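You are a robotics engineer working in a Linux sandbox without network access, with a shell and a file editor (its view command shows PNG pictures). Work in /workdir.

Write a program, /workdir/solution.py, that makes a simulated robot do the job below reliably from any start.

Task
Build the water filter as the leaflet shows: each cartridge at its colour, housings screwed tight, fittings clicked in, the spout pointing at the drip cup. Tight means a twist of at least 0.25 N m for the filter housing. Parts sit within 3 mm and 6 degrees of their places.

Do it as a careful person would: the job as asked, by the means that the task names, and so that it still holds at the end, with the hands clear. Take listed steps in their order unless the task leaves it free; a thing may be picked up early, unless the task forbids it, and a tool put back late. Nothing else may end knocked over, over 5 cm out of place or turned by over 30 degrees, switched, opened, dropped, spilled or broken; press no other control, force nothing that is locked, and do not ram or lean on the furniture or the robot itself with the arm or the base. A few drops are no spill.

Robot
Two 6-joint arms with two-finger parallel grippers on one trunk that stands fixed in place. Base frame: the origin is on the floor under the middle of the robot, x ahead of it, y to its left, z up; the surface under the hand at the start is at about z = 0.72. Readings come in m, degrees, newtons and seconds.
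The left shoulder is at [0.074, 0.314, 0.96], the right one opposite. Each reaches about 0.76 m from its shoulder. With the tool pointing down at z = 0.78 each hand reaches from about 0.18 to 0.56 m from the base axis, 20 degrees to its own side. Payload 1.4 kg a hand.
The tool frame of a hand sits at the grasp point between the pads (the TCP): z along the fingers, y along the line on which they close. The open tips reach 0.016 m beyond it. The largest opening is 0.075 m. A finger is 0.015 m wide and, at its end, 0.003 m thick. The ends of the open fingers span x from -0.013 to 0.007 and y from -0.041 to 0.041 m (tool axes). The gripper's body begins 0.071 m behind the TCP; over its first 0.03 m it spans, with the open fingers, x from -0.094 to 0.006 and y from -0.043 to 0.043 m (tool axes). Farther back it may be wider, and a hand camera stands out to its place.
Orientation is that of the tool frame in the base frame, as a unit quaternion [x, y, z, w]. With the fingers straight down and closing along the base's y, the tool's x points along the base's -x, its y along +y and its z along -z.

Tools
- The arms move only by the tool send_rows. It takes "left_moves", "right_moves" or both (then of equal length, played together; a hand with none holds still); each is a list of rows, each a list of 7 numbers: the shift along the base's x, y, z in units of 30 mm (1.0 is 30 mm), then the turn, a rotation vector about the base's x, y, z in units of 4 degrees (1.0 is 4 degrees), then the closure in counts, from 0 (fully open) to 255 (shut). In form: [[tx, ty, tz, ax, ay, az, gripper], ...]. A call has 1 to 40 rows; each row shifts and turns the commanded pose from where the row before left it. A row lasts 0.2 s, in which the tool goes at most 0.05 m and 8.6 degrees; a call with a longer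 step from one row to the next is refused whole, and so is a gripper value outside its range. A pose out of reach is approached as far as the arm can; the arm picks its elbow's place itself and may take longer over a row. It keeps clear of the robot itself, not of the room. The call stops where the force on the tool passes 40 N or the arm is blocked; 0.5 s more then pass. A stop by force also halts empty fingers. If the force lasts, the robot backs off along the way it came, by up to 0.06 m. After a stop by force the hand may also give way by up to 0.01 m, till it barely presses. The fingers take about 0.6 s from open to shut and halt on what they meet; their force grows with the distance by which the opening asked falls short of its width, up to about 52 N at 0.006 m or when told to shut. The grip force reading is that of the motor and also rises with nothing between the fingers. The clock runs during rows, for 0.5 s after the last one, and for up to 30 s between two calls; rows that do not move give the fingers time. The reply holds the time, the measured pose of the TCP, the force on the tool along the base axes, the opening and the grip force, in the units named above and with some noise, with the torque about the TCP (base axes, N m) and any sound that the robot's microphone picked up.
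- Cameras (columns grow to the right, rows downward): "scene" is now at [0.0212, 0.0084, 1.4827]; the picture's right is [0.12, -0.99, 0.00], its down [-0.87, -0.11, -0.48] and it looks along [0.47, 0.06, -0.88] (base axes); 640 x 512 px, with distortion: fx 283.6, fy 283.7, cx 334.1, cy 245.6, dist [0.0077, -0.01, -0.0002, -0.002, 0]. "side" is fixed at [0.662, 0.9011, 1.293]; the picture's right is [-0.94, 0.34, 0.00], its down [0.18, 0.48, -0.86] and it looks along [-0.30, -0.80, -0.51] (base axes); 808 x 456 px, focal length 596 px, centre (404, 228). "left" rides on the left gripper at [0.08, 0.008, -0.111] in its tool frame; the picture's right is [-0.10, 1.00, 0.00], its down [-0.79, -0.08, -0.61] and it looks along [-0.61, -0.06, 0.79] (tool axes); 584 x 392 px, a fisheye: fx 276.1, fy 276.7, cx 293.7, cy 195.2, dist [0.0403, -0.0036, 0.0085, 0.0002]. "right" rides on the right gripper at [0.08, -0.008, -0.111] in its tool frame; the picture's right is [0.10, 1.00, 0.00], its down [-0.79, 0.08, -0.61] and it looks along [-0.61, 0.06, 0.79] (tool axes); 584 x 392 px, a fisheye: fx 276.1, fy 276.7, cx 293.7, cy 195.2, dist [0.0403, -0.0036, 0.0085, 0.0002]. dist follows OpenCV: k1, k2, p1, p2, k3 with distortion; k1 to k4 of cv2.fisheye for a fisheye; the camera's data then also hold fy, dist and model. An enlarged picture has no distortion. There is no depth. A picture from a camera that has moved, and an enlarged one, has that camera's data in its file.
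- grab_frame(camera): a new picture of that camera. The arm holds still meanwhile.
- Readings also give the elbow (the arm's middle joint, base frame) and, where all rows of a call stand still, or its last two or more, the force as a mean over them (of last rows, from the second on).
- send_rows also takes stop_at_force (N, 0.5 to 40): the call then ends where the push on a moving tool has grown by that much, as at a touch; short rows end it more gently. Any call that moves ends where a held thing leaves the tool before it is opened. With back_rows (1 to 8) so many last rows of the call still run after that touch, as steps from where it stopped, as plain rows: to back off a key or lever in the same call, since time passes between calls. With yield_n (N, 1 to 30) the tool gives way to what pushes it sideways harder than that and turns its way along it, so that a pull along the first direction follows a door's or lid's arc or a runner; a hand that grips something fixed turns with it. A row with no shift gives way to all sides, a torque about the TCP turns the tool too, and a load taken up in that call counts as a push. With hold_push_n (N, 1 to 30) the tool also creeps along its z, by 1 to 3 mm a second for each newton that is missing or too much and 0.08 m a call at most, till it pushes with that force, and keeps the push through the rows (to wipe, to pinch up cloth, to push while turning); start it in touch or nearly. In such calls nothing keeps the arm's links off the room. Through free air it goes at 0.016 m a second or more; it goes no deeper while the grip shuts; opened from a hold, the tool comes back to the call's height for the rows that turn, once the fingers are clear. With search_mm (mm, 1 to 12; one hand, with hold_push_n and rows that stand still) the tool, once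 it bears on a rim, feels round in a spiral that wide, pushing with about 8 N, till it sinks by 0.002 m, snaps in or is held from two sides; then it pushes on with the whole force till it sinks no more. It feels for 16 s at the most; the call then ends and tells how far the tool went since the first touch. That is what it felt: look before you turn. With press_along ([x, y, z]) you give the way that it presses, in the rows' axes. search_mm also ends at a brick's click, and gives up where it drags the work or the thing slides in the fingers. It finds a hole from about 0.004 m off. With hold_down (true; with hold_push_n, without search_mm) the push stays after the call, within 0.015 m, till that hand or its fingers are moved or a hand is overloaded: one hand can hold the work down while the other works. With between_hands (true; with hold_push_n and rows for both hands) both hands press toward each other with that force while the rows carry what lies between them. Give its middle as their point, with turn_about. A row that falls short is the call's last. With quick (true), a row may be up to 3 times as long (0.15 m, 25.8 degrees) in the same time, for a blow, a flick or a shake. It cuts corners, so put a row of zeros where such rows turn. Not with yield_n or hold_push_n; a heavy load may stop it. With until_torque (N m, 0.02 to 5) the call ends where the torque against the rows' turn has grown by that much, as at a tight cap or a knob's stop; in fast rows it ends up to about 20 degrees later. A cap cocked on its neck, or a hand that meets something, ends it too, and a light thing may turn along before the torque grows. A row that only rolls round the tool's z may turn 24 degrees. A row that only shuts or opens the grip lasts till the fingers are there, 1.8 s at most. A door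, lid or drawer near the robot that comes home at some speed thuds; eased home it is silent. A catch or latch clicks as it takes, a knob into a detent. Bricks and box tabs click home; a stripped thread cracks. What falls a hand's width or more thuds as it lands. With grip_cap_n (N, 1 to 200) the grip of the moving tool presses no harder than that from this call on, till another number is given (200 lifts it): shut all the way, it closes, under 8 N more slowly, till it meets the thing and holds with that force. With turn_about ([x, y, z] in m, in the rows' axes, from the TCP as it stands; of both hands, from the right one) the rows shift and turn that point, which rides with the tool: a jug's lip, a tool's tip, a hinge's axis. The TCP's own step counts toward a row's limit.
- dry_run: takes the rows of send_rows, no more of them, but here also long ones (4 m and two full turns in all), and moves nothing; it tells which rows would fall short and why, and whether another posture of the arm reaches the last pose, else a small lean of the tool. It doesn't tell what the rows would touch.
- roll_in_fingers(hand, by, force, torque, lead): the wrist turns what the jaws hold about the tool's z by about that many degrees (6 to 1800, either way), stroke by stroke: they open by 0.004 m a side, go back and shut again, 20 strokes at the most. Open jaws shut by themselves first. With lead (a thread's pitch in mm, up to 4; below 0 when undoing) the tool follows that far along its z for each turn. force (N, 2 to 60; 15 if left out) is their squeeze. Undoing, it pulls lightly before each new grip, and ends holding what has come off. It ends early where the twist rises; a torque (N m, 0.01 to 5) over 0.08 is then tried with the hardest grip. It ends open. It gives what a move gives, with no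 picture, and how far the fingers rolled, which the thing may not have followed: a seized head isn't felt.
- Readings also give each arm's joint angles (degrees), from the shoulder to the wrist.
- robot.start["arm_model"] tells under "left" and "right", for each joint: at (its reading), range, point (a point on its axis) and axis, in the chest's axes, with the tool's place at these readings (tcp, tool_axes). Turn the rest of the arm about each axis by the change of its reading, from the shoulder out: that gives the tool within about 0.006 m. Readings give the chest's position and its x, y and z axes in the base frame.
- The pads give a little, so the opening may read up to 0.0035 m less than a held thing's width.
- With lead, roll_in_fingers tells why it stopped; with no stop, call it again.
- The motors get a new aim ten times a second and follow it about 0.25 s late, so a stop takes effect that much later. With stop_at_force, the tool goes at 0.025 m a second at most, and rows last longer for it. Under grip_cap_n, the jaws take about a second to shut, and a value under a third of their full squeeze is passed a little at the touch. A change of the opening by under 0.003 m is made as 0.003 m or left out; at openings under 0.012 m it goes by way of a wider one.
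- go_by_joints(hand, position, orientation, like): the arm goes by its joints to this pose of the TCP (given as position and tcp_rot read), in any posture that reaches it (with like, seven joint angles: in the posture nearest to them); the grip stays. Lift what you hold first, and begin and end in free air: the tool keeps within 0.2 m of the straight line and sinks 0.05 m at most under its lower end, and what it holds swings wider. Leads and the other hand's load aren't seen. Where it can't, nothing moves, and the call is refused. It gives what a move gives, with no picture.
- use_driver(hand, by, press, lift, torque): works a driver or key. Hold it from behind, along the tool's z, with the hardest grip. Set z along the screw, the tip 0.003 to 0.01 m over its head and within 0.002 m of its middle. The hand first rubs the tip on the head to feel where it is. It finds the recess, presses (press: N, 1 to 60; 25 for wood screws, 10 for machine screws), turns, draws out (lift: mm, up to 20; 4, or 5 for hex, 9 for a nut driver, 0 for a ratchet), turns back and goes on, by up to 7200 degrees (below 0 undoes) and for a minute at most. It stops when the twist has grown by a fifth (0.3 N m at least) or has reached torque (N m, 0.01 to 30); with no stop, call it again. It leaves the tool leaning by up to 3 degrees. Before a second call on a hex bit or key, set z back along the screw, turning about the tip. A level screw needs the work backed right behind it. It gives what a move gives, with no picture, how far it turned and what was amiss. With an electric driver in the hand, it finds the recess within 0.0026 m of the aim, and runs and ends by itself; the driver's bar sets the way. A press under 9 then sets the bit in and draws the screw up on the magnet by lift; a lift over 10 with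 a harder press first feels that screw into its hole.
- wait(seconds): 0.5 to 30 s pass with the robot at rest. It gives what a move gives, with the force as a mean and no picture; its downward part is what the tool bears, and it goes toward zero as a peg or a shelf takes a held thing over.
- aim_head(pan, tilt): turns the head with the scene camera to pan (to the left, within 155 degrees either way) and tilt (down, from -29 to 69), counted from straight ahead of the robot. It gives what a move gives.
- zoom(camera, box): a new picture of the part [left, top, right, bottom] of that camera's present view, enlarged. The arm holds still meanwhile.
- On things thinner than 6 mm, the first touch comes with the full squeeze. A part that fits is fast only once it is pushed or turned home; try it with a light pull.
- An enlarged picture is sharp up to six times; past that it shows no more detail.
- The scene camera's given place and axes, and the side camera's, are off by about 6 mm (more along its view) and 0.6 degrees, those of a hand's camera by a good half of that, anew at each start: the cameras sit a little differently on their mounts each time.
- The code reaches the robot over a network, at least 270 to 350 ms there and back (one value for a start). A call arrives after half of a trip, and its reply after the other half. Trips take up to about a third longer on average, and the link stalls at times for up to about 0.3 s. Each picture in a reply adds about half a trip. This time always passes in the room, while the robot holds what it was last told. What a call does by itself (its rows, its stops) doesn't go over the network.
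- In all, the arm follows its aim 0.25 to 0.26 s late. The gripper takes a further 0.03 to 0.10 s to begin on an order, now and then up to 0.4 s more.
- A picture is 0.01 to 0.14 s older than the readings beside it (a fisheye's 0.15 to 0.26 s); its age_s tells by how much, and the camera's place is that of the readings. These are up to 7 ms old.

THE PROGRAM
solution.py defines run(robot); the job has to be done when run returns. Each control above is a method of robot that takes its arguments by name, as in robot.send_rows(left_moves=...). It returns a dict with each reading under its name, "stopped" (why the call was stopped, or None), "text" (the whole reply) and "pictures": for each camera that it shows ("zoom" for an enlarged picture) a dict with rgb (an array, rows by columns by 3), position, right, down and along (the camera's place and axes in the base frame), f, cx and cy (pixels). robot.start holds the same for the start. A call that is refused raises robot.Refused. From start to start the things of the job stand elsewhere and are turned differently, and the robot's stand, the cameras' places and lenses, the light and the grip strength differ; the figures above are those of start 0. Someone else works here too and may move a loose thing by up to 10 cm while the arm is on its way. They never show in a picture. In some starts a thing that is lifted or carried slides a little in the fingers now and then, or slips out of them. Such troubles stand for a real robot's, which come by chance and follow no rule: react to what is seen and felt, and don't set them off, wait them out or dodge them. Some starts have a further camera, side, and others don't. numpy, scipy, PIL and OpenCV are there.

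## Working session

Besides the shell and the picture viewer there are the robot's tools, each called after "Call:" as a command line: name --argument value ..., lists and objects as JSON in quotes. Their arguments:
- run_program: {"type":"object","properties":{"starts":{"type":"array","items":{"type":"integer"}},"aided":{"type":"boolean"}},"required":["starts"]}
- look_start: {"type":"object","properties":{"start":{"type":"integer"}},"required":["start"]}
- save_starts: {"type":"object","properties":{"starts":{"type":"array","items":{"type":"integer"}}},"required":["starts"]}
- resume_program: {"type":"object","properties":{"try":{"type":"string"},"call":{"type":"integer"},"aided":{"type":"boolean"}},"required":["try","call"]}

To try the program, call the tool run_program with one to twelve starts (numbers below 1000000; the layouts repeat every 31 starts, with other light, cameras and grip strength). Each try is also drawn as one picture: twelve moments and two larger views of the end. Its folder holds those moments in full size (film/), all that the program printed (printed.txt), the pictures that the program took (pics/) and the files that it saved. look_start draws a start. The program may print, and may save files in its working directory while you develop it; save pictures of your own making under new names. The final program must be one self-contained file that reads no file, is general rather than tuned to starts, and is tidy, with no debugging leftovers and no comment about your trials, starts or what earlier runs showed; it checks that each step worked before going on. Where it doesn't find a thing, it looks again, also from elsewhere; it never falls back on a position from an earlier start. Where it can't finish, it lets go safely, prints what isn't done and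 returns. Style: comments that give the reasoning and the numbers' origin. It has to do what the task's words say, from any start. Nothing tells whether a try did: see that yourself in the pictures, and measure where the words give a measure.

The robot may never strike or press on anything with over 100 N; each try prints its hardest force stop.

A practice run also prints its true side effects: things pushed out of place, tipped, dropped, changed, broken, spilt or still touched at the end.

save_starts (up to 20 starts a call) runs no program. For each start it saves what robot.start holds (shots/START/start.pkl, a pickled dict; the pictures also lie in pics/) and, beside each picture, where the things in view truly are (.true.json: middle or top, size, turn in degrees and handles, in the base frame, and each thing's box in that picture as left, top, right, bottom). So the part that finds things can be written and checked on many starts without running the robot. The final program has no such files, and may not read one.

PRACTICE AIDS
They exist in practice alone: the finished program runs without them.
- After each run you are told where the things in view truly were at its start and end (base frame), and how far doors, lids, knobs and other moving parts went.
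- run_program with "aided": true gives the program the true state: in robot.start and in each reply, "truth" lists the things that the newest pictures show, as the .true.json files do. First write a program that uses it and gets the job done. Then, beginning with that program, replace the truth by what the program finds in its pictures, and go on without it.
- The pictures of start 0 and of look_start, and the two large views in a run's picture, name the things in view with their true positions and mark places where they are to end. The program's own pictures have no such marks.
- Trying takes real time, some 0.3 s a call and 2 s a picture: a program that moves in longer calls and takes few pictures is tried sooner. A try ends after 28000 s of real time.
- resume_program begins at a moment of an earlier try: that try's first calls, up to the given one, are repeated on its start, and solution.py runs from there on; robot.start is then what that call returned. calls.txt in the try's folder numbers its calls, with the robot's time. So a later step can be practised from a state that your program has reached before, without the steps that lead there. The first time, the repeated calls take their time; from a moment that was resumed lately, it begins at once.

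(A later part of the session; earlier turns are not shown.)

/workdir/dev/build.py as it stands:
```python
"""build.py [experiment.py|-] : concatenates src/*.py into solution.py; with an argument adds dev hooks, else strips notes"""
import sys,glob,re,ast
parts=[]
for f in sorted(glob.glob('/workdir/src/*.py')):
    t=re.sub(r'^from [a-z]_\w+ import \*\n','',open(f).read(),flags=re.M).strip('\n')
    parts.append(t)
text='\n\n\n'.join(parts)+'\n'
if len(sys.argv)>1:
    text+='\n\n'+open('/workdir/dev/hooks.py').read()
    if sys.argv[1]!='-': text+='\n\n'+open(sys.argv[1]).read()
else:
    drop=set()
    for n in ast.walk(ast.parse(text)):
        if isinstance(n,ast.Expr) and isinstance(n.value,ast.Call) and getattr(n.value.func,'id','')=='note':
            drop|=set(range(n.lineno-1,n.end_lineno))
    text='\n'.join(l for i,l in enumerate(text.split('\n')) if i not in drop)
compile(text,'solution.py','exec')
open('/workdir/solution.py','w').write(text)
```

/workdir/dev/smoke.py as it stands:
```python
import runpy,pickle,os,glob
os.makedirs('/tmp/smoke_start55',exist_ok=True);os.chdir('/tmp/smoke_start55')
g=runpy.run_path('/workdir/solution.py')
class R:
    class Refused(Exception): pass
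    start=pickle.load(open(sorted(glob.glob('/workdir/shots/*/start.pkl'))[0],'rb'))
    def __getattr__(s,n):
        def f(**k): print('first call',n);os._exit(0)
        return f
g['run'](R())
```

```bash
cd /workdir; for r in runs/053_start*; do echo "== $r"; awk '/PLAN/{c=$4" "$5} /TROUBLE/{print $1,"["c"]",$4,$5,$6,$7,$8,$9,$10,$11,$12} /seated (spout|knob)/{print}' $r/notes.txt; done; ls runs/053_start133/film; grep -n "REPLY" runs/053_start204/notes.txt | grep -v torque | cut -c1-200
```

```text
== runs/053_start133
#655 1512s seated knob 0.91 56 [ 2.56 -0.34 -0.26] [-1.58 -0.12] -0.0
#728 1672s seated spout 0.86 160 [ 0.    0.51 -1.87] [-1.38 -0.12] -0.5
== runs/053_start201
#137 [seal ring] advance it does not sit as it should 
#637 [drip cup] advance it does not sit as it should 
#762 [inlet nipple] advance it does not go in   
#858 2063s seated knob 0.9 69 [ 0.16 -0.68 -0.59] [-0.23  0.14] 0.0
#879 [spout 1.35] advance TEST unclicked spout     
#932 2233s seated spout 0.85 174 [-1.73 -0.21 -5.95] [-2.9  -0.17] -0.01
== runs/053_start203
#733 [inlet nipple] advance no grip serves for the knob  
#741 [knob 2.81] advance seen from close by, that grip has no
#784 1834s seated knob 0.96 69 [ 0.18  0.39 -0.84] [ 0.63 -1.92] 0.01
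#812 1896s seated spout 0.98 172 [ -2.49  -0.03 -16.27] [-2.84 -0.42] 3.11
== runs/053_start204
#224 [spacer disc] advance stopped in row 8 (right hand): the force
#737 1713s seated knob 0.89 55 [ 1.43 -1.51 -0.95] [ 1.27 -0.56] 0.01
#764 1778s seated spout 0.95 206 [-1.17 -0.27  1.91] [-1.42 -0.16] 1.15
== runs/053_start205
#178 [seal ring] advance it does not go round the collar 
#649 [drip cup] advance it is not where it was  
#809 1894s seated knob 0.85 48 [ 4.07 -2.65 -0.96] [ 1.3  -0.37] 0.0
#811 1898s seated knob 0.86 65 [-0.01 -3.26 -4.54] [ 1.21 -3.44] 0.05
#835 1953s seated spout 0.96 181 [ 1.77  0.06 -1.03] [-3.9  -0.35] 0.57
== runs/053_start206
#731 1724s seated knob 0.93 70 [-0.91  0.88 -2.73] [ 0.94 -1.66] 0.01
#757 1779s seated spout 0.93 196 [ 0.88  0.15 -0.13] [-3.11 -0.58] 2.6
== runs/053_start207
#299 [housing 1.06] advance it is not where it was  
#705 1644s seated knob 0.9 61 [ 0.52 -1.36 -1.57] [ 1.48 -5.79] 0.08
#708 1650s seated knob 0.95 62 [ 3.62  0.76 -4.35] [ 3.55 -0.02] 0.0
#710 1655s seated knob 0.97 60 [-0.22 -1.38 -8.47] [-0.15  1.17] 0.0
#734 1708s seated spout 1.06 204 [-0.92 -0.06  1.54] [-1.73 -0.31] 1.45
== runs/053_start208
#705 1716s seated knob 0.95 59 [ 0.5  -1.74 -0.87] [ 2.03 -2.04] 0.04
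#742 1812s seated spout 1.04 194 [-0.32 -0.01  1.11] [-2.06 -0.16] 0.34
== runs/053_start209
#575 [drip cup] advance it does not sit as it should 
#733 1750s seated knob 0.94 66 [ 1.13 -1.33 -5.18] [ 2.17 -1.71] 0.04
#759 1810s seated spout 1.04 184 [ 1.95 -0.07  0.04] [-6.   -0.19] -1.2
#761 1814s seated spout 0.92 198 [-0.37  0.08  0.87] [-1.6  -0.45] -0.43
== runs/053_start226
#249 [spacer disc] advance the fingers did not close on it 
#667 1574s seated knob 0.93 55 [ 2.96 -0.47 -0.32] [-1.7 -0.5] -0.01
#738 1736s seated spout 0.96 146 [-0.03  0.13 -2.34] [-1.44 -0.07] -1.16
== runs/053_start229
#612 [drip grid] advance it does not sit as it should 
#691 1628s seated knob 0.98 58 [ 2.22 -0.09 -0.2 ] [-1.29 -0.04] -0.0
#777 1846s seated spout 0.83 139 [-2.01  0.46 -2.76] [-1.31 -1.11] 1.78
== runs/053_start233
#648 1569s seated knob 0.98 53 [ 2.8   0.52 -0.06] [-1.58 -0.76] -0.01
#745 1801s seated spout 0.99 172 [ 0.6   0.3  -3.13] [ 3.41 -0.33] -0.78
00_0s.png
01_44s.png
02_98s.png
03_172s.png
04_273s.png
05_381s.png
06_586s.png
07_808s.png
08_1005s.png
09_1173s.png
10_1443s.png
11_1677s.png
252:#223 462s REPLY stopped in row 8 (right hand): the force on the tool passed its limit at 40 N (the readings are from after the stop); the commanded pose is now the measured one [[0.14, -0.01, 0.07
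597:#700 1620s REPLY stopped in row 9 (right hand): the arm was blocked; the commanded pose is now the measured one [[-0.1, 0.09, -0.14]] {"right joints allow a turn about the tool's z of": [90.0, -70
625:#733 1707s REPLY None [[0.03, 0.14, 0.02]] {"right joints allow a turn about the tool's z of": [130.0, -50.0], 'heard': 'snap', 'stops so far': '2, the hardest at 40 N'}
652:#760 1770s REPLY None [[0.21, -0.12, 0.05]] {"right joints allow a turn about the tool's z of": [180.0, -60.0], 'heard': 'snap', 'stops so far': '2, the hardest at 40 N'}
```

```bash
cd /workdir; python3 - <<'E'
import sys,glob;sys.path[:0]=['/workdir/dev']
from PIL import Image
fs=sorted(glob.glob('runs/053_start*/film.png'))
print(Image.open(fs[0]).size, Image.open(sorted(glob.glob('runs/053_start133/film/*'))[-1]).size)
E
./n 053_start204 214 232 | cut -c1-220; for r in runs/04[5678]_start* runs/052_start*; do awk -v r=$r '/PLAN/{k=$4" "$5} /TROUBLE.*the force/{print r,$1,k}' $r/notes.txt; done; grep -n "def ease_to" -A28 src/e_arm.py
```

```text
(1280, 1000) (640, 400)
#216 base 0.99 n 81 [-0.2 -0.3 -0.6 0.1 0.2 0.1]
#216 seated sediment cartridge 0.95 132 [0.2 1.7 0.5] [0 -0.1] 0.0
#216 CHECKPOINT install spacer disc -88 cpu 106
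#216 target True [0.5 0.1 0.9] 8 13
#216 PLAN spacer disc 0.78 right 6 32
#221 loose 0.84 n 92 [0.1 0.6 0.3 0.3 0.8 0] 0.96 []
#222 land [-0.6 -1 0.1]
#223 REPLY stopped in row 8 (right hand): the force on the tool passed its limit at 40 N 
#224 TROUBLE advance stopped in row 8 (right hand): the force on the tool passed its limit at 40 N 
#225 target True [0.5 0 0.9] 8 16
#225 PLAN spacer disc 0.83 right 5 9
#229 loose 0.94 n 95 [-2 0.9 -0.5 0 -0.4 0] 1.0 []
#230 land [-0.9 0 -1.1]
#231 down [-0.3 1.4 0.1]
#232 grip 44.7 17.4 [1.5 1.5 2.3 0.1 -0.1 0]
runs/046_start56 #723 knob 2.14
runs/046_start78 #257 spacer disc
runs/047_start33 #295 spacer disc
runs/048_start52 #248 spacer disc
runs/052_start59 #229 spacer disc
268:    def ease_to(self, T, pace=4 * MM):
269-        """A shaken move along a straight line, by `pace` a row."""
270-        start = self.tcp
271-        d = difference(T, start)
272-        n = int(np.clip(max(norm(d[:3]) / pace, norm(d[3:]) / (2 * DEG)), 2, 30))
273-        return self.shake([nudged(start, d * min(k / n, 1)) for k in range(1, n + 3)])
274-
275-    def land(self, T):
276-        """Eases to a pose in free air and learns the bias from where that ends (a Kalman step)."""
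277-        stopped = self.ease_to(T)
278-        H, P = self.bias_rows(self.q), self.bias_cov + np.diag(np.r_[[0.05 * DEG] * 6, 0] ** 2)
279-        gain = P @ H.T @ inv(H @ P @ H.T + np.eye(6) * (0.12 * DEG) ** 2)
280-        miss = self.exact_joints_for(T) - self.q
281-        bias = self.bias + gain @ miss
282-        if not stopped and np.abs(miss).max() < 2 * DEG and np.abs(bias[:6]).max() < 0.9 * DEG:  # more is a touch
283-            self.bias, self.bias_cov = bias, P - gain @ H @ P
284-        return stopped
285-
286-    def exert(self, wrench, point):
287-        """Bears on what the hand holds with a force and a torque at a point of the tool frame. The
288-        joints are shaken, so that friction neither takes it up nor shows in the readings."""
289-        aim = self.q + self.bias_rows(self.q) @ self.bias
290-        aim += self.lead_for(self.q, wrench, apply(forward(self.hand, self.q), point))
291-        swing = self.dead_band(self.q) * QUIET
292-        return self.send([aim + size * swing for size in (1.5, -1.5, 1.3, -1.1, 0.9, -0.5, 0, 0, 0)])
293-
294-    def relax(self):
295-        return self.send([self.q + self.bias_rows(self.q) @ self.bias] * 2)
296-
```

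View /workdir/runs/053_start203/film.png

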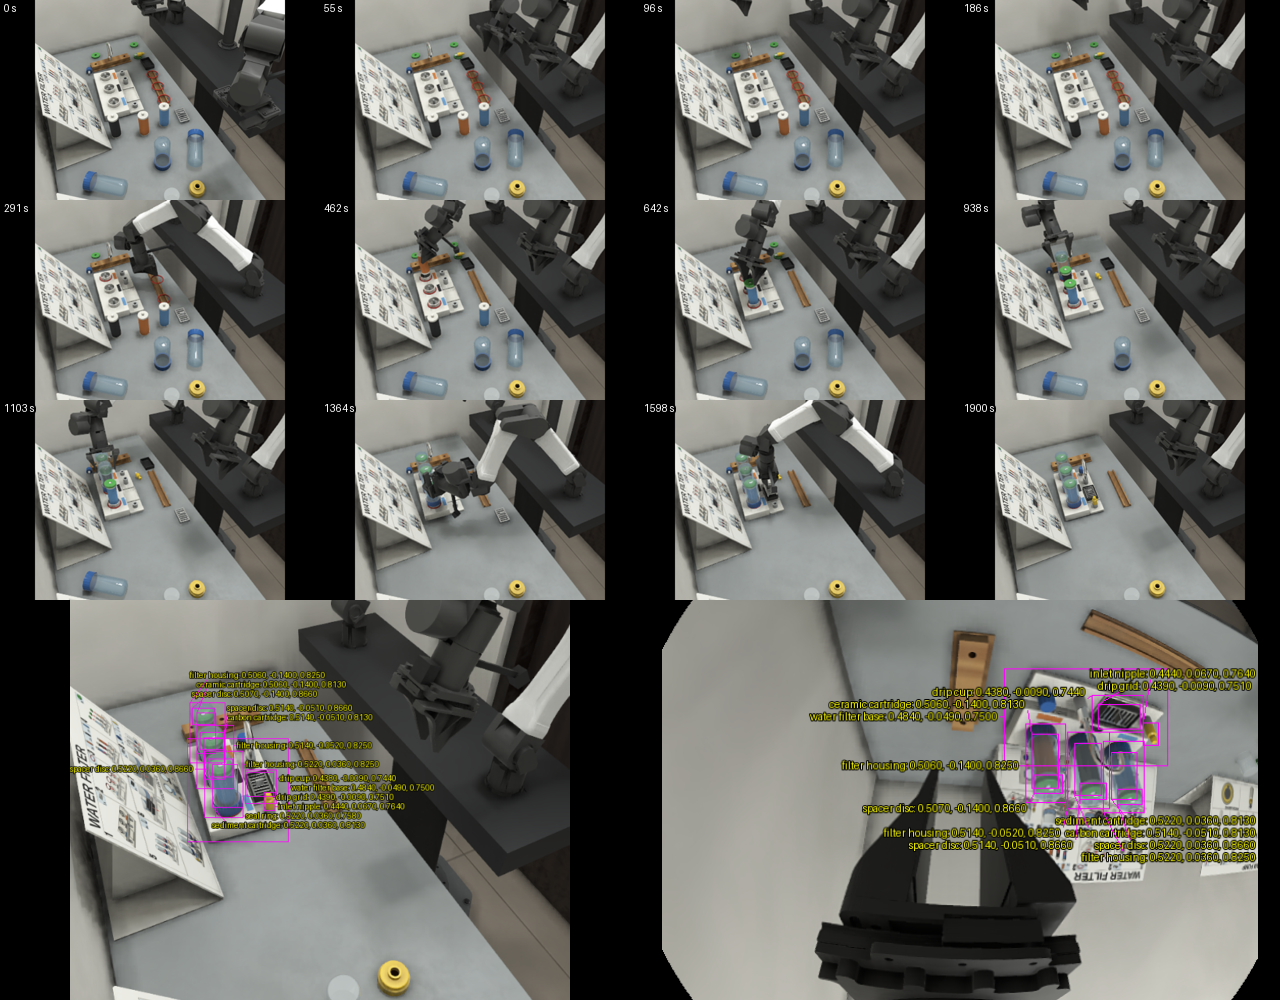

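```bash
cd /workdir; grep -n "^DISC" -B1 -A4 src/d_shapes.py; grep -n "def disc_shape" -A14 src/d_shapes.py; grep -n "def shake" -A14 src/e_arm.py; for x in 053_start204:223 052_start59:228 048_start52:247 047_start33:294; do r=${x%:*}; c=${x#*:}; echo == $r; ./n $r $((c-8)) $((c+1)) | cut -c1-150 | tail -6; grep -E "^ *$c[ :.]" runs/$r/calls.txt | cut -c1-200; done
```

```text
291-              for name, mix, colour in (("sediment", BLUE, NAVY), ("carbon", DARK, BLACK), ("ceramic", ORANGE, CLAY))]
292:DISC = Kind("spacer disc", disc_shape(), LEAF, [standing()], ROUND, low_grips(0, 0, 2, 45.5), 20)
293-HOUSING = Kind("housing", housing_shape(), NAVY, [standing(), lying(28.65)], ROUND,
294-               side_grips((75, 100), 53.4, PAD, 40) + side_grips((45, 90), 53.4, TIP), 25, 1.0)
295-CUP = Kind("drip cup", cup_shape(), BLACK, [standing()], 2,
296-           low_grips(0, 0, 9, 49) + low_grips(0, 22.9, 8, 3.2, cost=0.3) + low_grips(0, -22.9, 8, 3.2, cost=0.3)
67:def disc_shape():
68-    s = Shape(2, 9)
69-    s.lathe(GREEN, (0, 0), (21.95, 0), (22.75, .8), (22.75, 9), (21.95, 9.8), (0, 9.8))
70-    s.top_rim(5.6, 9.3, -1, BRIGHT, BRIGHT)
71-    s.drum(22.75, 0, 9.3, LEAF, bore=5.6)
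72-    return s.close()
73-
74-
75-def housing_shape():
76-    s = Shape(3, 14)
77-    s.lathe(BLUE, (24.8, 0), (28.65, 0), (28.65, 22.7), (26.7, 22.7))
78-    s.lathe(BLUE, (26.7, 24), (26.7, 110), (26.2, 119), (23.2, 125), (17, 129), (0, 130))
79-    s.rim(24.8, 0, (0, -1), (-1, 0), NONE, BRIGHT, (1, 0))
80-    s.top_rim(28.65, 22.7, 1, NONE, ANY)
81-    s.drum(26.7, 22, 116, GLASS)
254:    def shake(self, path, **options):
255-        """Goes through poses, one a row, while the aims swing across the dead band and then die away.
256-
257-        Friction would stop the tool up to 8 mm short; shaken, it lands within 1 mm, and a part that
258-        is held slips into its hole from about 2 mm off."""
259-        joints = [self.exact_joints_for(T) for T in path]
260-        sizes = [2.5] * len(joints) + [2, 1.6, 1.3, 1, 0.5, 0]
261-        joints += joints[-1:] * 6
262-        swing = self.dead_band(self.q) * QUIET
263-        stopped = self.send([q + self.bias_rows(q) @ self.bias + swing * size * (-1) ** (len(sizes) - k)
264-                             for k, (q, size) in enumerate(zip(joints, sizes))], **options)
265-        self.side = np.zeros(6)
266-        return stopped
267-
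268-    def ease_to(self, T, pace=4 * MM):
== 053_start204
#216 target True [0.5 0.1 0.9] 8 13
#216 PLAN spacer disc 0.78 right 6 32
#221 loose 0.84 n 92 [0.1 0.6 0.3 0.3 0.8 0] 0.96 []
#222 land [-0.6 -1 0.1]
#223 REPLY stopped in row 8 (right hand): the force on the tool passed its limit at 40 N 
#224 TROUBLE advance stopped in row 8 (right hand): the force on the tool passed its limit at 40 N 
223 462.4 s send_rows
== 052_start59
#222 target True [0.5 0.1 0.9] 8 11
#222 PLAN spacer disc 0.91 right 6 29
#226 loose 0.80 n 94 [-2.1 -0.6 2.3 0.4 0.3 0] 0.96 []
#227 land [0.6 0.3 -0.3]
#228 REPLY stopped in row 8 (right hand): the force on the tool passed its limit at 40 N 
#229 TROUBLE advance stopped in row 8 (right hand): the force on the tool passed its limit at 40 N 
228 496.5 s send_rows
== 048_start52
#241 target True [0.5 0.1 0.9] 8 13
#241 PLAN spacer disc 1.08 right 6 34
#245 loose 0.84 n 91 [1.1 0.5 -0.3 -0.1 0.7 0] 0.96 []
#246 land [-0.8 1.3 -2.9]
#247 REPLY stopped in row 7 (right hand): the force on the tool passed its limit at 40 N 
#248 TROUBLE advance stopped in row 7 (right hand): the force on the tool passed its limit at 40 N 
247 519.3 s send_rows
== 047_start33
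#286 target True [0.5 -0.1 0.9] 7 13
#286 PLAN spacer disc 2.25 left 6 30
#292 loose 0.80 n 88 [-1.2 -0.2 -0.5 0.2 0.2 0] 0.96 []
#293 land [-1.1 0 -1.8]
#294 REPLY stopped in row 9 (left hand): the force on the tool passed its limit at 40 N 
#295 TROUBLE advance stopped in row 9 (left hand): the force on the tool passed its limit at 40 N 
294 620.9 s send_rows
```

```bash
cd /workdir; grep -n "^def low_grips" -B12 -A16 src/d_shapes.py; grep -n "^TIP\|^PAD\|^SPARE\|^QUIET\|^TABLE" src/*.py; sed -n '/^#223 /p' runs/053_start204/notes.txt | cut -c1-400; python3 - <<'E'
import re,glob,numpy as np
# disc grips: lean + vertical miss at "down"
for run in sorted(glob.glob('/workdir/runs/05[23]_start*')):
    k=None
    for l in open(run+'/notes.txt'):
        if ' PLAN ' in l: k=l.split()[3:]
        if k and k[0]=='spacer' and ' grip ' in l[:22]: print(run[-7:],k[2:],l.split(None,3)[3].strip());k=None
E
```

```text
221-TIP, PAD = np.array([-1.5, 0, 11]) * MM, np.array([-4, 0, 1]) * MM
222-
223-
224-class Grip:
225-    """cost: how ill it suits the final placing; infinite if it only serves to move the thing about."""
226-
227-    def __init__(self, point, width, lean, bearing=0, anchor=TIP, cost=0.0, roll=0):
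228-        R = attitude(bearing * DEG, lean * DEG, roll * DEG)
229-        self.T = pose(R, np.multiply(point, MM) - R @ anchor)
230-        self.width, self.cost = width * MM, cost
231-
232-
233:def low_grips(x, y, z, width, cost=0.0, most=60, bearing=0):
234-    """Grips at any useful lean whose fingertips reach down to height z. Over a lean of `most` they
235-    suit the final placing less and less."""
236-    return [Grip((x, y, z + 5 * np.cos(lean * DEG) + 6 * abs(np.sin(lean * DEG))), width, lean, bearing,
237-                 cost=cost + (max(lean - most, 0) / 8) ** 2) for lean in range(-20, 61, 10)]
238-
239-
240-def side_grips(heights, width, anchor, least=np.inf):
241-    """Grips across a round thing that stands or lies. Under a lean of `least` the camera would not
242-    see past the thing to where it is to go. Leans near 55 suit both a lying and a standing thing."""
243-    leans = (-130, -110, -90, -70, -50, -20, 0, 20, 30, 40, 50, 55, 60, 70, 80, 90, 110, 130)
244-    return [Grip((0, 0, z), width, lean, anchor=anchor,
245-                 cost=max(0, (least + 20 - lean) / 30) if least <= lean <= 90 else np.inf)
246-            for z in heights for lean in leans]
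247-
248-
249-def end_grips(low, high):
src/d_shapes.py:7:TABLE = 0.72
src/d_shapes.py:221:TIP, PAD = np.array([-1.5, 0, 11]) * MM, np.array([-4, 0, 1]) * MM
src/d_shapes.py:280:TABLE_TOP = Kind("table", table_shape())
src/e_arm.py:8:SPARE = 14 * MM     # the fingers come and go this much wider than the thing
src/e_arm.py:17:QUIET = np.array([1, -1, 1, -1, -1, 1])     # joints that swing this way together hardly move the tool
#223 462s REPLY stopped in row 8 (right hand): the force on the tool passed its limit at 40 N (the readings are from after the stop); the commanded pose is now the measured one [[0.14, -0.01, 0.07]] {"right joints allow a turn about the tool's z of": [90.0, -150.0], 'stops so far': '1, the hardest at 40 N'}
tart133 ['0.85', 'right', '5', '27'] 44.3 18.9 [ 0.93 -0.53  2.05 -0.01 -0.34 -0.2 ]
tart133 ['1.01', 'right', '5', '27'] 0.0 2.2 [ 0.5  -0.36 -0.06  0.1  -0.1  -0.11]
tart133 ['0.83', 'right', '2', '8'] 44.6 18.3 [ 1.21  0.29  0.86 -0.01 -0.06  0.17]
tart133 ['1.42', 'right', '6', '3'] 44.3 18.0 [ 0.59  0.02  3.1   0.2   0.02 -0.17]
tart167 ['0.84', 'right', '5', '4'] 44.2 16.6 [-0.45 -0.37  0.39 -0.14 -0.02  0.16]
tart167 ['0.74', 'right', '6', '33'] 44.6 19.0 [ 2.02  0.07 -0.32 -0.18 -0.2  -0.  ]
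tart167 ['2.53', 'right', '5', '31'] 44.1 17.6 [ 0.26  0.1  -0.88  0.1   0.07 -0.04]
start55 ['0.73', 'left', '5', '30'] 44.3 15.9 [ 0.92 -0.54 -1.   -0.14  0.   -0.23]
start55 ['0.88', 'right', '6', '7'] 44.6 16.7 [ 1.41 -0.4  -0.14  0.16 -0.16 -0.11]
start55 ['0.81', 'right', '5', '35'] 44.3 15.9 [-1.07 -0.16  0.22  0.01  0.21  0.26]
start58 ['0.71', 'right', '6', '0'] 44.2 18.7 [ 1.25 -0.37 -0.17 -0.01 -0.17 -0.21]
start58 ['0.7', 'right', '5', '3'] 44.5 18.8 [ 1.4   0.97 -0.53  0.09 -0.17 -0.01]
start58 ['0.83', 'left', '5', '29'] 44.2 19.1 [ 0.68  0.21 -0.05 -0.26 -0.09  0.11]
start59 ['0.83', 'right', '5', '8'] 44.2 18.1 [-0.03  0.07  0.84  0.05  0.12 -0.05]
start59 ['0.88', 'right', '5', '27'] 44.6 19.6 [-0.53  0.15  0.45  0.1   0.01  0.21]
start59 ['1.82', 'right', '7', '6'] 44.2 19.2 [-0.63 -0.42  0.81 -0.08 -0.17  0.06]
start61 ['1.08', 'right', '5', '31'] 44.2 16.0 [ 0.08  0.51 -0.44  0.2  -0.08 -0.18]
start61 ['1.63', 'right', '6', '7'] 0.0 6.8 [ 0.81  0.25 -0.67  0.27 -0.38  0.06]
start61 ['0.75', 'right', '5', '3'] 44.7 16.4 [ 0.08 -0.78 -0.29  0.03 -0.05  0.05]
start61 ['1.98', 'right', '0', '35'] 44.5 16.3 [-1.05  1.   -0.86  0.25  0.14  0.01]
start62 ['0.99', 'left', '5', '30'] 44.2 18.5 [-0.41 -0.12  1.19 -0.08 -0.21  0.07]
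start62 ['0.79', 'right', '6', '35'] 44.4 18.1 [ 0.49  0.19 -0.44 -0.07  0.05  0.13]
start62 ['0.85', 'right', '0', '2'] 0.0 0.1 [-0.02 -0.58  1.74 -0.15  0.17  0.11]
start62 ['0.89', 'right', '5', '30'] 44.2 18.5 [ 1.03  0.12  0.73 -0.   -0.07  0.01]
start64 ['1.12', 'right', '6', '1'] 44.5 18.8 [ 0.62  0.28  0.73 -0.02 -0.41 -0.08]
start64 ['0.86', 'right', '5', '0'] 44.7 19.0 [ 0.82 -1.02  0.9  -0.02 -0.21 -0.04]
start64 ['2.02', 'left', '6', '30'] 44.5 18.8 [-0.03 -0.06 -0.62 -0.03 -0.11 -0.03]
start66 ['0.89', 'right', '0', '1'] 44.5 18.8 [ 0.31  1.16 -0.4  -0.05 -0.14  0.05]
start66 ['1.15', 'right', '1', '34'] 44.5 17.8 [-0.06  0.86  0.07  0.35 -0.14 -0.02]
start66 ['1.63', 'right', '7', '27'] 44.4 18.1 [-0.48 -1.04  0.85 -0.13 -0.31  0.02]
start68 ['0.74', 'left', '5', '30'] 44.5 16.2 [ 0.15 -0.32  0.47 -0.19  0.04  0.09]
start68 ['0.8', 'right', '0', '1'] 44.8 15.9 [ 0.02 -0.05 -0.78  0.02  0.08  0.07]
start68 ['0.92', 'right', '1', '29'] 44.5 17.4 [ 1.18 -0.06  1.59  0.02 -0.38  0.18]
start69 ['0.82', 'right', '6', '6'] 44.6 16.0 [ 0.98 -0.05  0.14  0.04 -0.15  0.02]
start69 ['0.85', 'right', '5', '10'] 44.4 16.9 [ 1.76  0.64  1.15  0.03 -0.22 -0.21]
start69 ['0.86', 'right', '5', '27'] 44.6 16.5 [0.04 0.24 1.09 0.05 0.04 0.02]
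start72 ['0.74', 'left', '5', '27'] 44.2 16.2 [ 1.2  -0.73 -1.02 -0.22 -0.1   0.01]
start72 ['0.73', 'right', '5', '32'] 44.2 16.1 [ 0.5   0.68 -0.57  0.01 -0.12  0.19]
start72 ['0.95', 'right', '6', '6'] 44.4 16.0 [-0.1  -0.53 -0.34  0.17 -0.15 -0.07]
tart133 ['0.84', 'right', '5', '27'] 44.6 19.0 [ 1.16 -1.18 -0.37 -0.23 -0.33 -0.08]
tart133 ['0.99', 'right', '5', '27'] 44.0 18.2 [-0.23 -0.12 -0.35  0.06  0.03 -0.07]
tart133 ['1.43', 'right', '6', '2'] 44.6 16.3 [-0.17 -0.64  1.04  0.07  0.08  0.12]
tart201 ['1.28', 'left', '5', '29'] 44.5 16.0 [ 0.69 -1.49  2.83 -0.32 -0.34  0.13]
tart201 ['0.7', 'right', '6', '35'] 44.7 16.6 [-0.77  0.66 -0.53  0.14  0.15  0.01]
tart201 ['0.74', 'right', '5', '27'] 44.7 16.1 [ 1.28 -0.5   0.22 -0.14 -0.18 -0.02]
tart203 ['0.81', 'right', '6', '1'] 44.1 18.0 [ 0.83  0.22  0.11 -0.15 -0.05  0.09]
tart203 ['0.85', 'right', '0', '0'] 44.2 18.4 [ 0.72 -0.56 -1.07  0.   -0.08 -0.18]
tart203 ['0.79', 'right', '4', '29'] 44.7 18.7 [ 0.62 -0.36 -0.03 -0.    0.08  0.21]
tart204 ['0.83', 'right', '5', '9'] 44.7 17.4 [ 1.51  1.47  2.33  0.05 -0.13 -0.03]
tart204 ['0.72', 'right', '5', '32'] 44.7 16.4 [-0.33  0.43 -0.16  0.1   0.06  0.08]
tart204 ['1.18', 'left', '6', '31'] 44.1 16.5 [-0.18 -0.09 -0.74 -0.05  0.03 -0.02]
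tart205 ['0.8', 'right', '6', '3'] 44.5 17.1 [-0.87  0.01  0.13  0.01  0.06 -0.01]
tart205 ['0.91', 'left', '6', '32'] 44.8 17.5 [ 0.33 -0.95  1.14 -0.14 -0.12 -0.01]
tart205 ['1.79', 'right', '1', '30'] 44.2 16.7 [ 0.3  -0.01  0.59  0.03 -0.23 -0.02]
tart206 ['1.88', 'right', '7', '9'] 44.8 15.7 [-0.23  0.1   2.38  0.03  0.1  -0.01]
tart206 ['0.86', 'right', '6', '30'] 44.8 15.7 [ 0.71  1.33  0.41 -0.02 -0.08  0.17]
tart206 ['2.02', 'left', '5', '27'] 44.8 16.0 [-0.37  0.98  0.89 -0.03  0.09  0.17]
tart207 ['1.04', 'right', '5', '34'] 44.5 17.6 [ 0.23 -0.57  0.1   0.03 -0.05 -0.1 ]
tart207 ['0.73', 'right', '5', '28'] 44.5 19.2 [ 0.48  0.15  0.57  0.03 -0.06  0.04]
tart207 ['1.62', 'right', '6', '5'] 44.0 19.1 [ 1.41  0.46  3.    0.19 -0.21  0.24]
tart208 ['0.78', 'right', '6', '5'] 44.4 16.2 [0.38 0.94 0.8  0.01 0.02 0.14]
tart208 ['0.77', 'right', '5', '1'] 44.8 16.6 [-0.72 -0.04 -0.41  0.05  0.01 -0.02]
tart208 ['1.12', 'right', '6', '30'] 44.8 16.0 [-0.48  0.27 -0.84  0.01  0.12 -0.12]
tart209 ['0.68', 'right', '6', '4'] 44.5 17.6 [ 1.06  0.34  0.28 -0.14 -0.04 -0.03]
tart209 ['0.67', 'right', '5', '6'] 44.5 17.7 [ 0.58 -0.39 -0.   -0.14 -0.15  0.25]
tart209 ['0.68', 'right', '4', '33'] 44.1 16.6 [ 0.   -0.31 -0.52 -0.04 -0.    0.22]
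tart226 ['0.81', 'right', '5', '27'] 44.5 18.2 [ 0.4   0.02  0.94 -0.04 -0.11  0.08]
tart226 ['1.02', 'right', '5', '27'] 0.0 3.1 [ 0.48 -0.3  -0.1   0.08  0.02 -0.1 ]
tart226 ['0.79', 'right', '3', '31'] 44.1 17.4 [-0.36 -0.08 -0.29  0.04  0.08  0.1 ]
tart226 ['1.31', 'right', '6', '3'] 44.1 17.9 [ 3.39 -1.22  3.57 -0.02 -0.71 -0.14]
tart229 ['0.73', 'left', '5', '3'] 44.6 18.5 [ 0.52 -0.24  0.69 -0.08 -0.08  0.07]
tart229 ['0.75', 'right', '5', '31'] 44.3 19.3 [-0.76  0.05 -0.08  0.12  0.08  0.08]
tart229 ['0.77', 'right', '6', '34'] 44.3 19.0 [ 0.8   0.19  1.92  0.05 -0.04 -0.06]
tart233 ['0.79', 'right', '6', '9'] 44.5 16.6 [ 1.1   0.69  0.83  0.23 -0.2  -0.09]
tart233 ['0.71', 'right', '5', '31'] 44.7 16.4 [ 0.08 -0.45  0.16  0.01 -0.19  0.13]
tart233 ['0.69', 'right', '0', '33'] 44.5 16.2 [ 0.44 -0.4   0.14 -0.04  0.07  0.01]
```

```bash
cd /workdir; cp solution.py /tmp/hooked_053.py; grep -n "LIMIT\|flock\|malloc\|OMP\|setNumThreads" dev/*.py | grep -v "^dev/x" | head; free -m; python3 dev/build.py; python3 -u dev/smoke.py | tail -2; python3 /tmp/unused.py; awk 'length>120' solution.py | wc -l; wc solution.py; grep -n "note(\|START\|TEST\|print(\|open(\|pickle\|imwrite\|truth\|^import\|^from" solution.py; grep -n -i "trial\|earlier run\|start [0-9]\|layout" solution.py; sed -n 1,40p solution.py
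```

```text
dev/det.py:28:    except ZeroDivisionError: print('INCOMPLETE',[kind.name for kind, count in STOCK + [(SPOUT, 1)] if len(job.world.of_kind(kind)) < count],len(job.world.screens))
dev/hooks.py:3:cv2.setNumThreads(1)
dev/hooks.py:13:            if time.time()-T0>LIMIT*60: note('TIME LIMIT');print('TIME LIMIT');raise SystemExit
dev/hooks.py:73:T0=time.time();LIMIT=75;RESUME=None;UNTIL=None;SAVE_VIEWS=False
dev/hooks.py:108:            try: fcntl.flock(f,fcntl.LOCK_EX|fcntl.LOCK_NB);return f
dev/hooks.py:121:        Surveyor.survey=sv;gc.collect();ctypes.CDLL('libc.so.6').malloc_trim(0)
               total        used        free      shared  buff/cache   available
Mem:            3984         422        2918          13         939        3561
Swap:              0           0           0
first call go_by_joints
unused def run 2683
0
  2691  18651 139649 solution.py
17:from contextlib import suppress
18:from copy import copy
20:import cv2
21:import numpy as np
22:from scipy.sparse.csgraph import dijkstra
23:from scipy.spatial.transform import Rotation
2409:            print("The %s has clicked in, but is not seen to sit straight." % seat.kind.name)
2689:            print("Stopped:", trouble)
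2691:    print("Not done: " + ", ".join(undone) if undone else "The water filter is built.")
"""Builds the water filter as its leaflet shows, with two soft arms that know their own pose poorly.

The leaflet's order: a seal ring round each collar, each cartridge into the collar of its colour, a
disc on each cartridge, a housing screwed over each; the drip cup and its grid; knob and nipple
clicked in; last the spout, pointing at the cup.

The method:
- Every thing has a small model of its edges, which is fitted to the hand cameras' pictures. The
  sizes are the things' own, in millimetres; where they stand is always taken from the pictures.
- The arms are first calibrated on the filter's base. The error that remains drops out because the
  hand, what it holds and where that goes are measured in the same picture.
- One arm works at a time, on ways that keep clear of all that has been seen. A thing that lies the
  wrong way for its seat is put down and taken anew.
- Each step is checked by sight, by sound or by torque. One that fails raises Trouble; the hand is
  then emptied, missing things are looked for, and the step is tried again a little differently.
"""
from contextlib import suppress
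from copy import copy

import cv2
import numpy as np
from scipy.sparse.csgraph import dijkstra
from scipy.spatial.transform import Rotation

MM = 0.001
DEG = np.pi / 180
X, Y, Z = np.eye(3)
inv = np.linalg.inv


def rot(vector):
    """Rotation matrix of a rotation vector."""
    return cv2.Rodrigues(np.asarray(vector, float))[0]


def rotvec(R):
    return Rotation.from_matrix(R).as_rotvec()


def pose(R=None, p=(0, 0, 0)):
```

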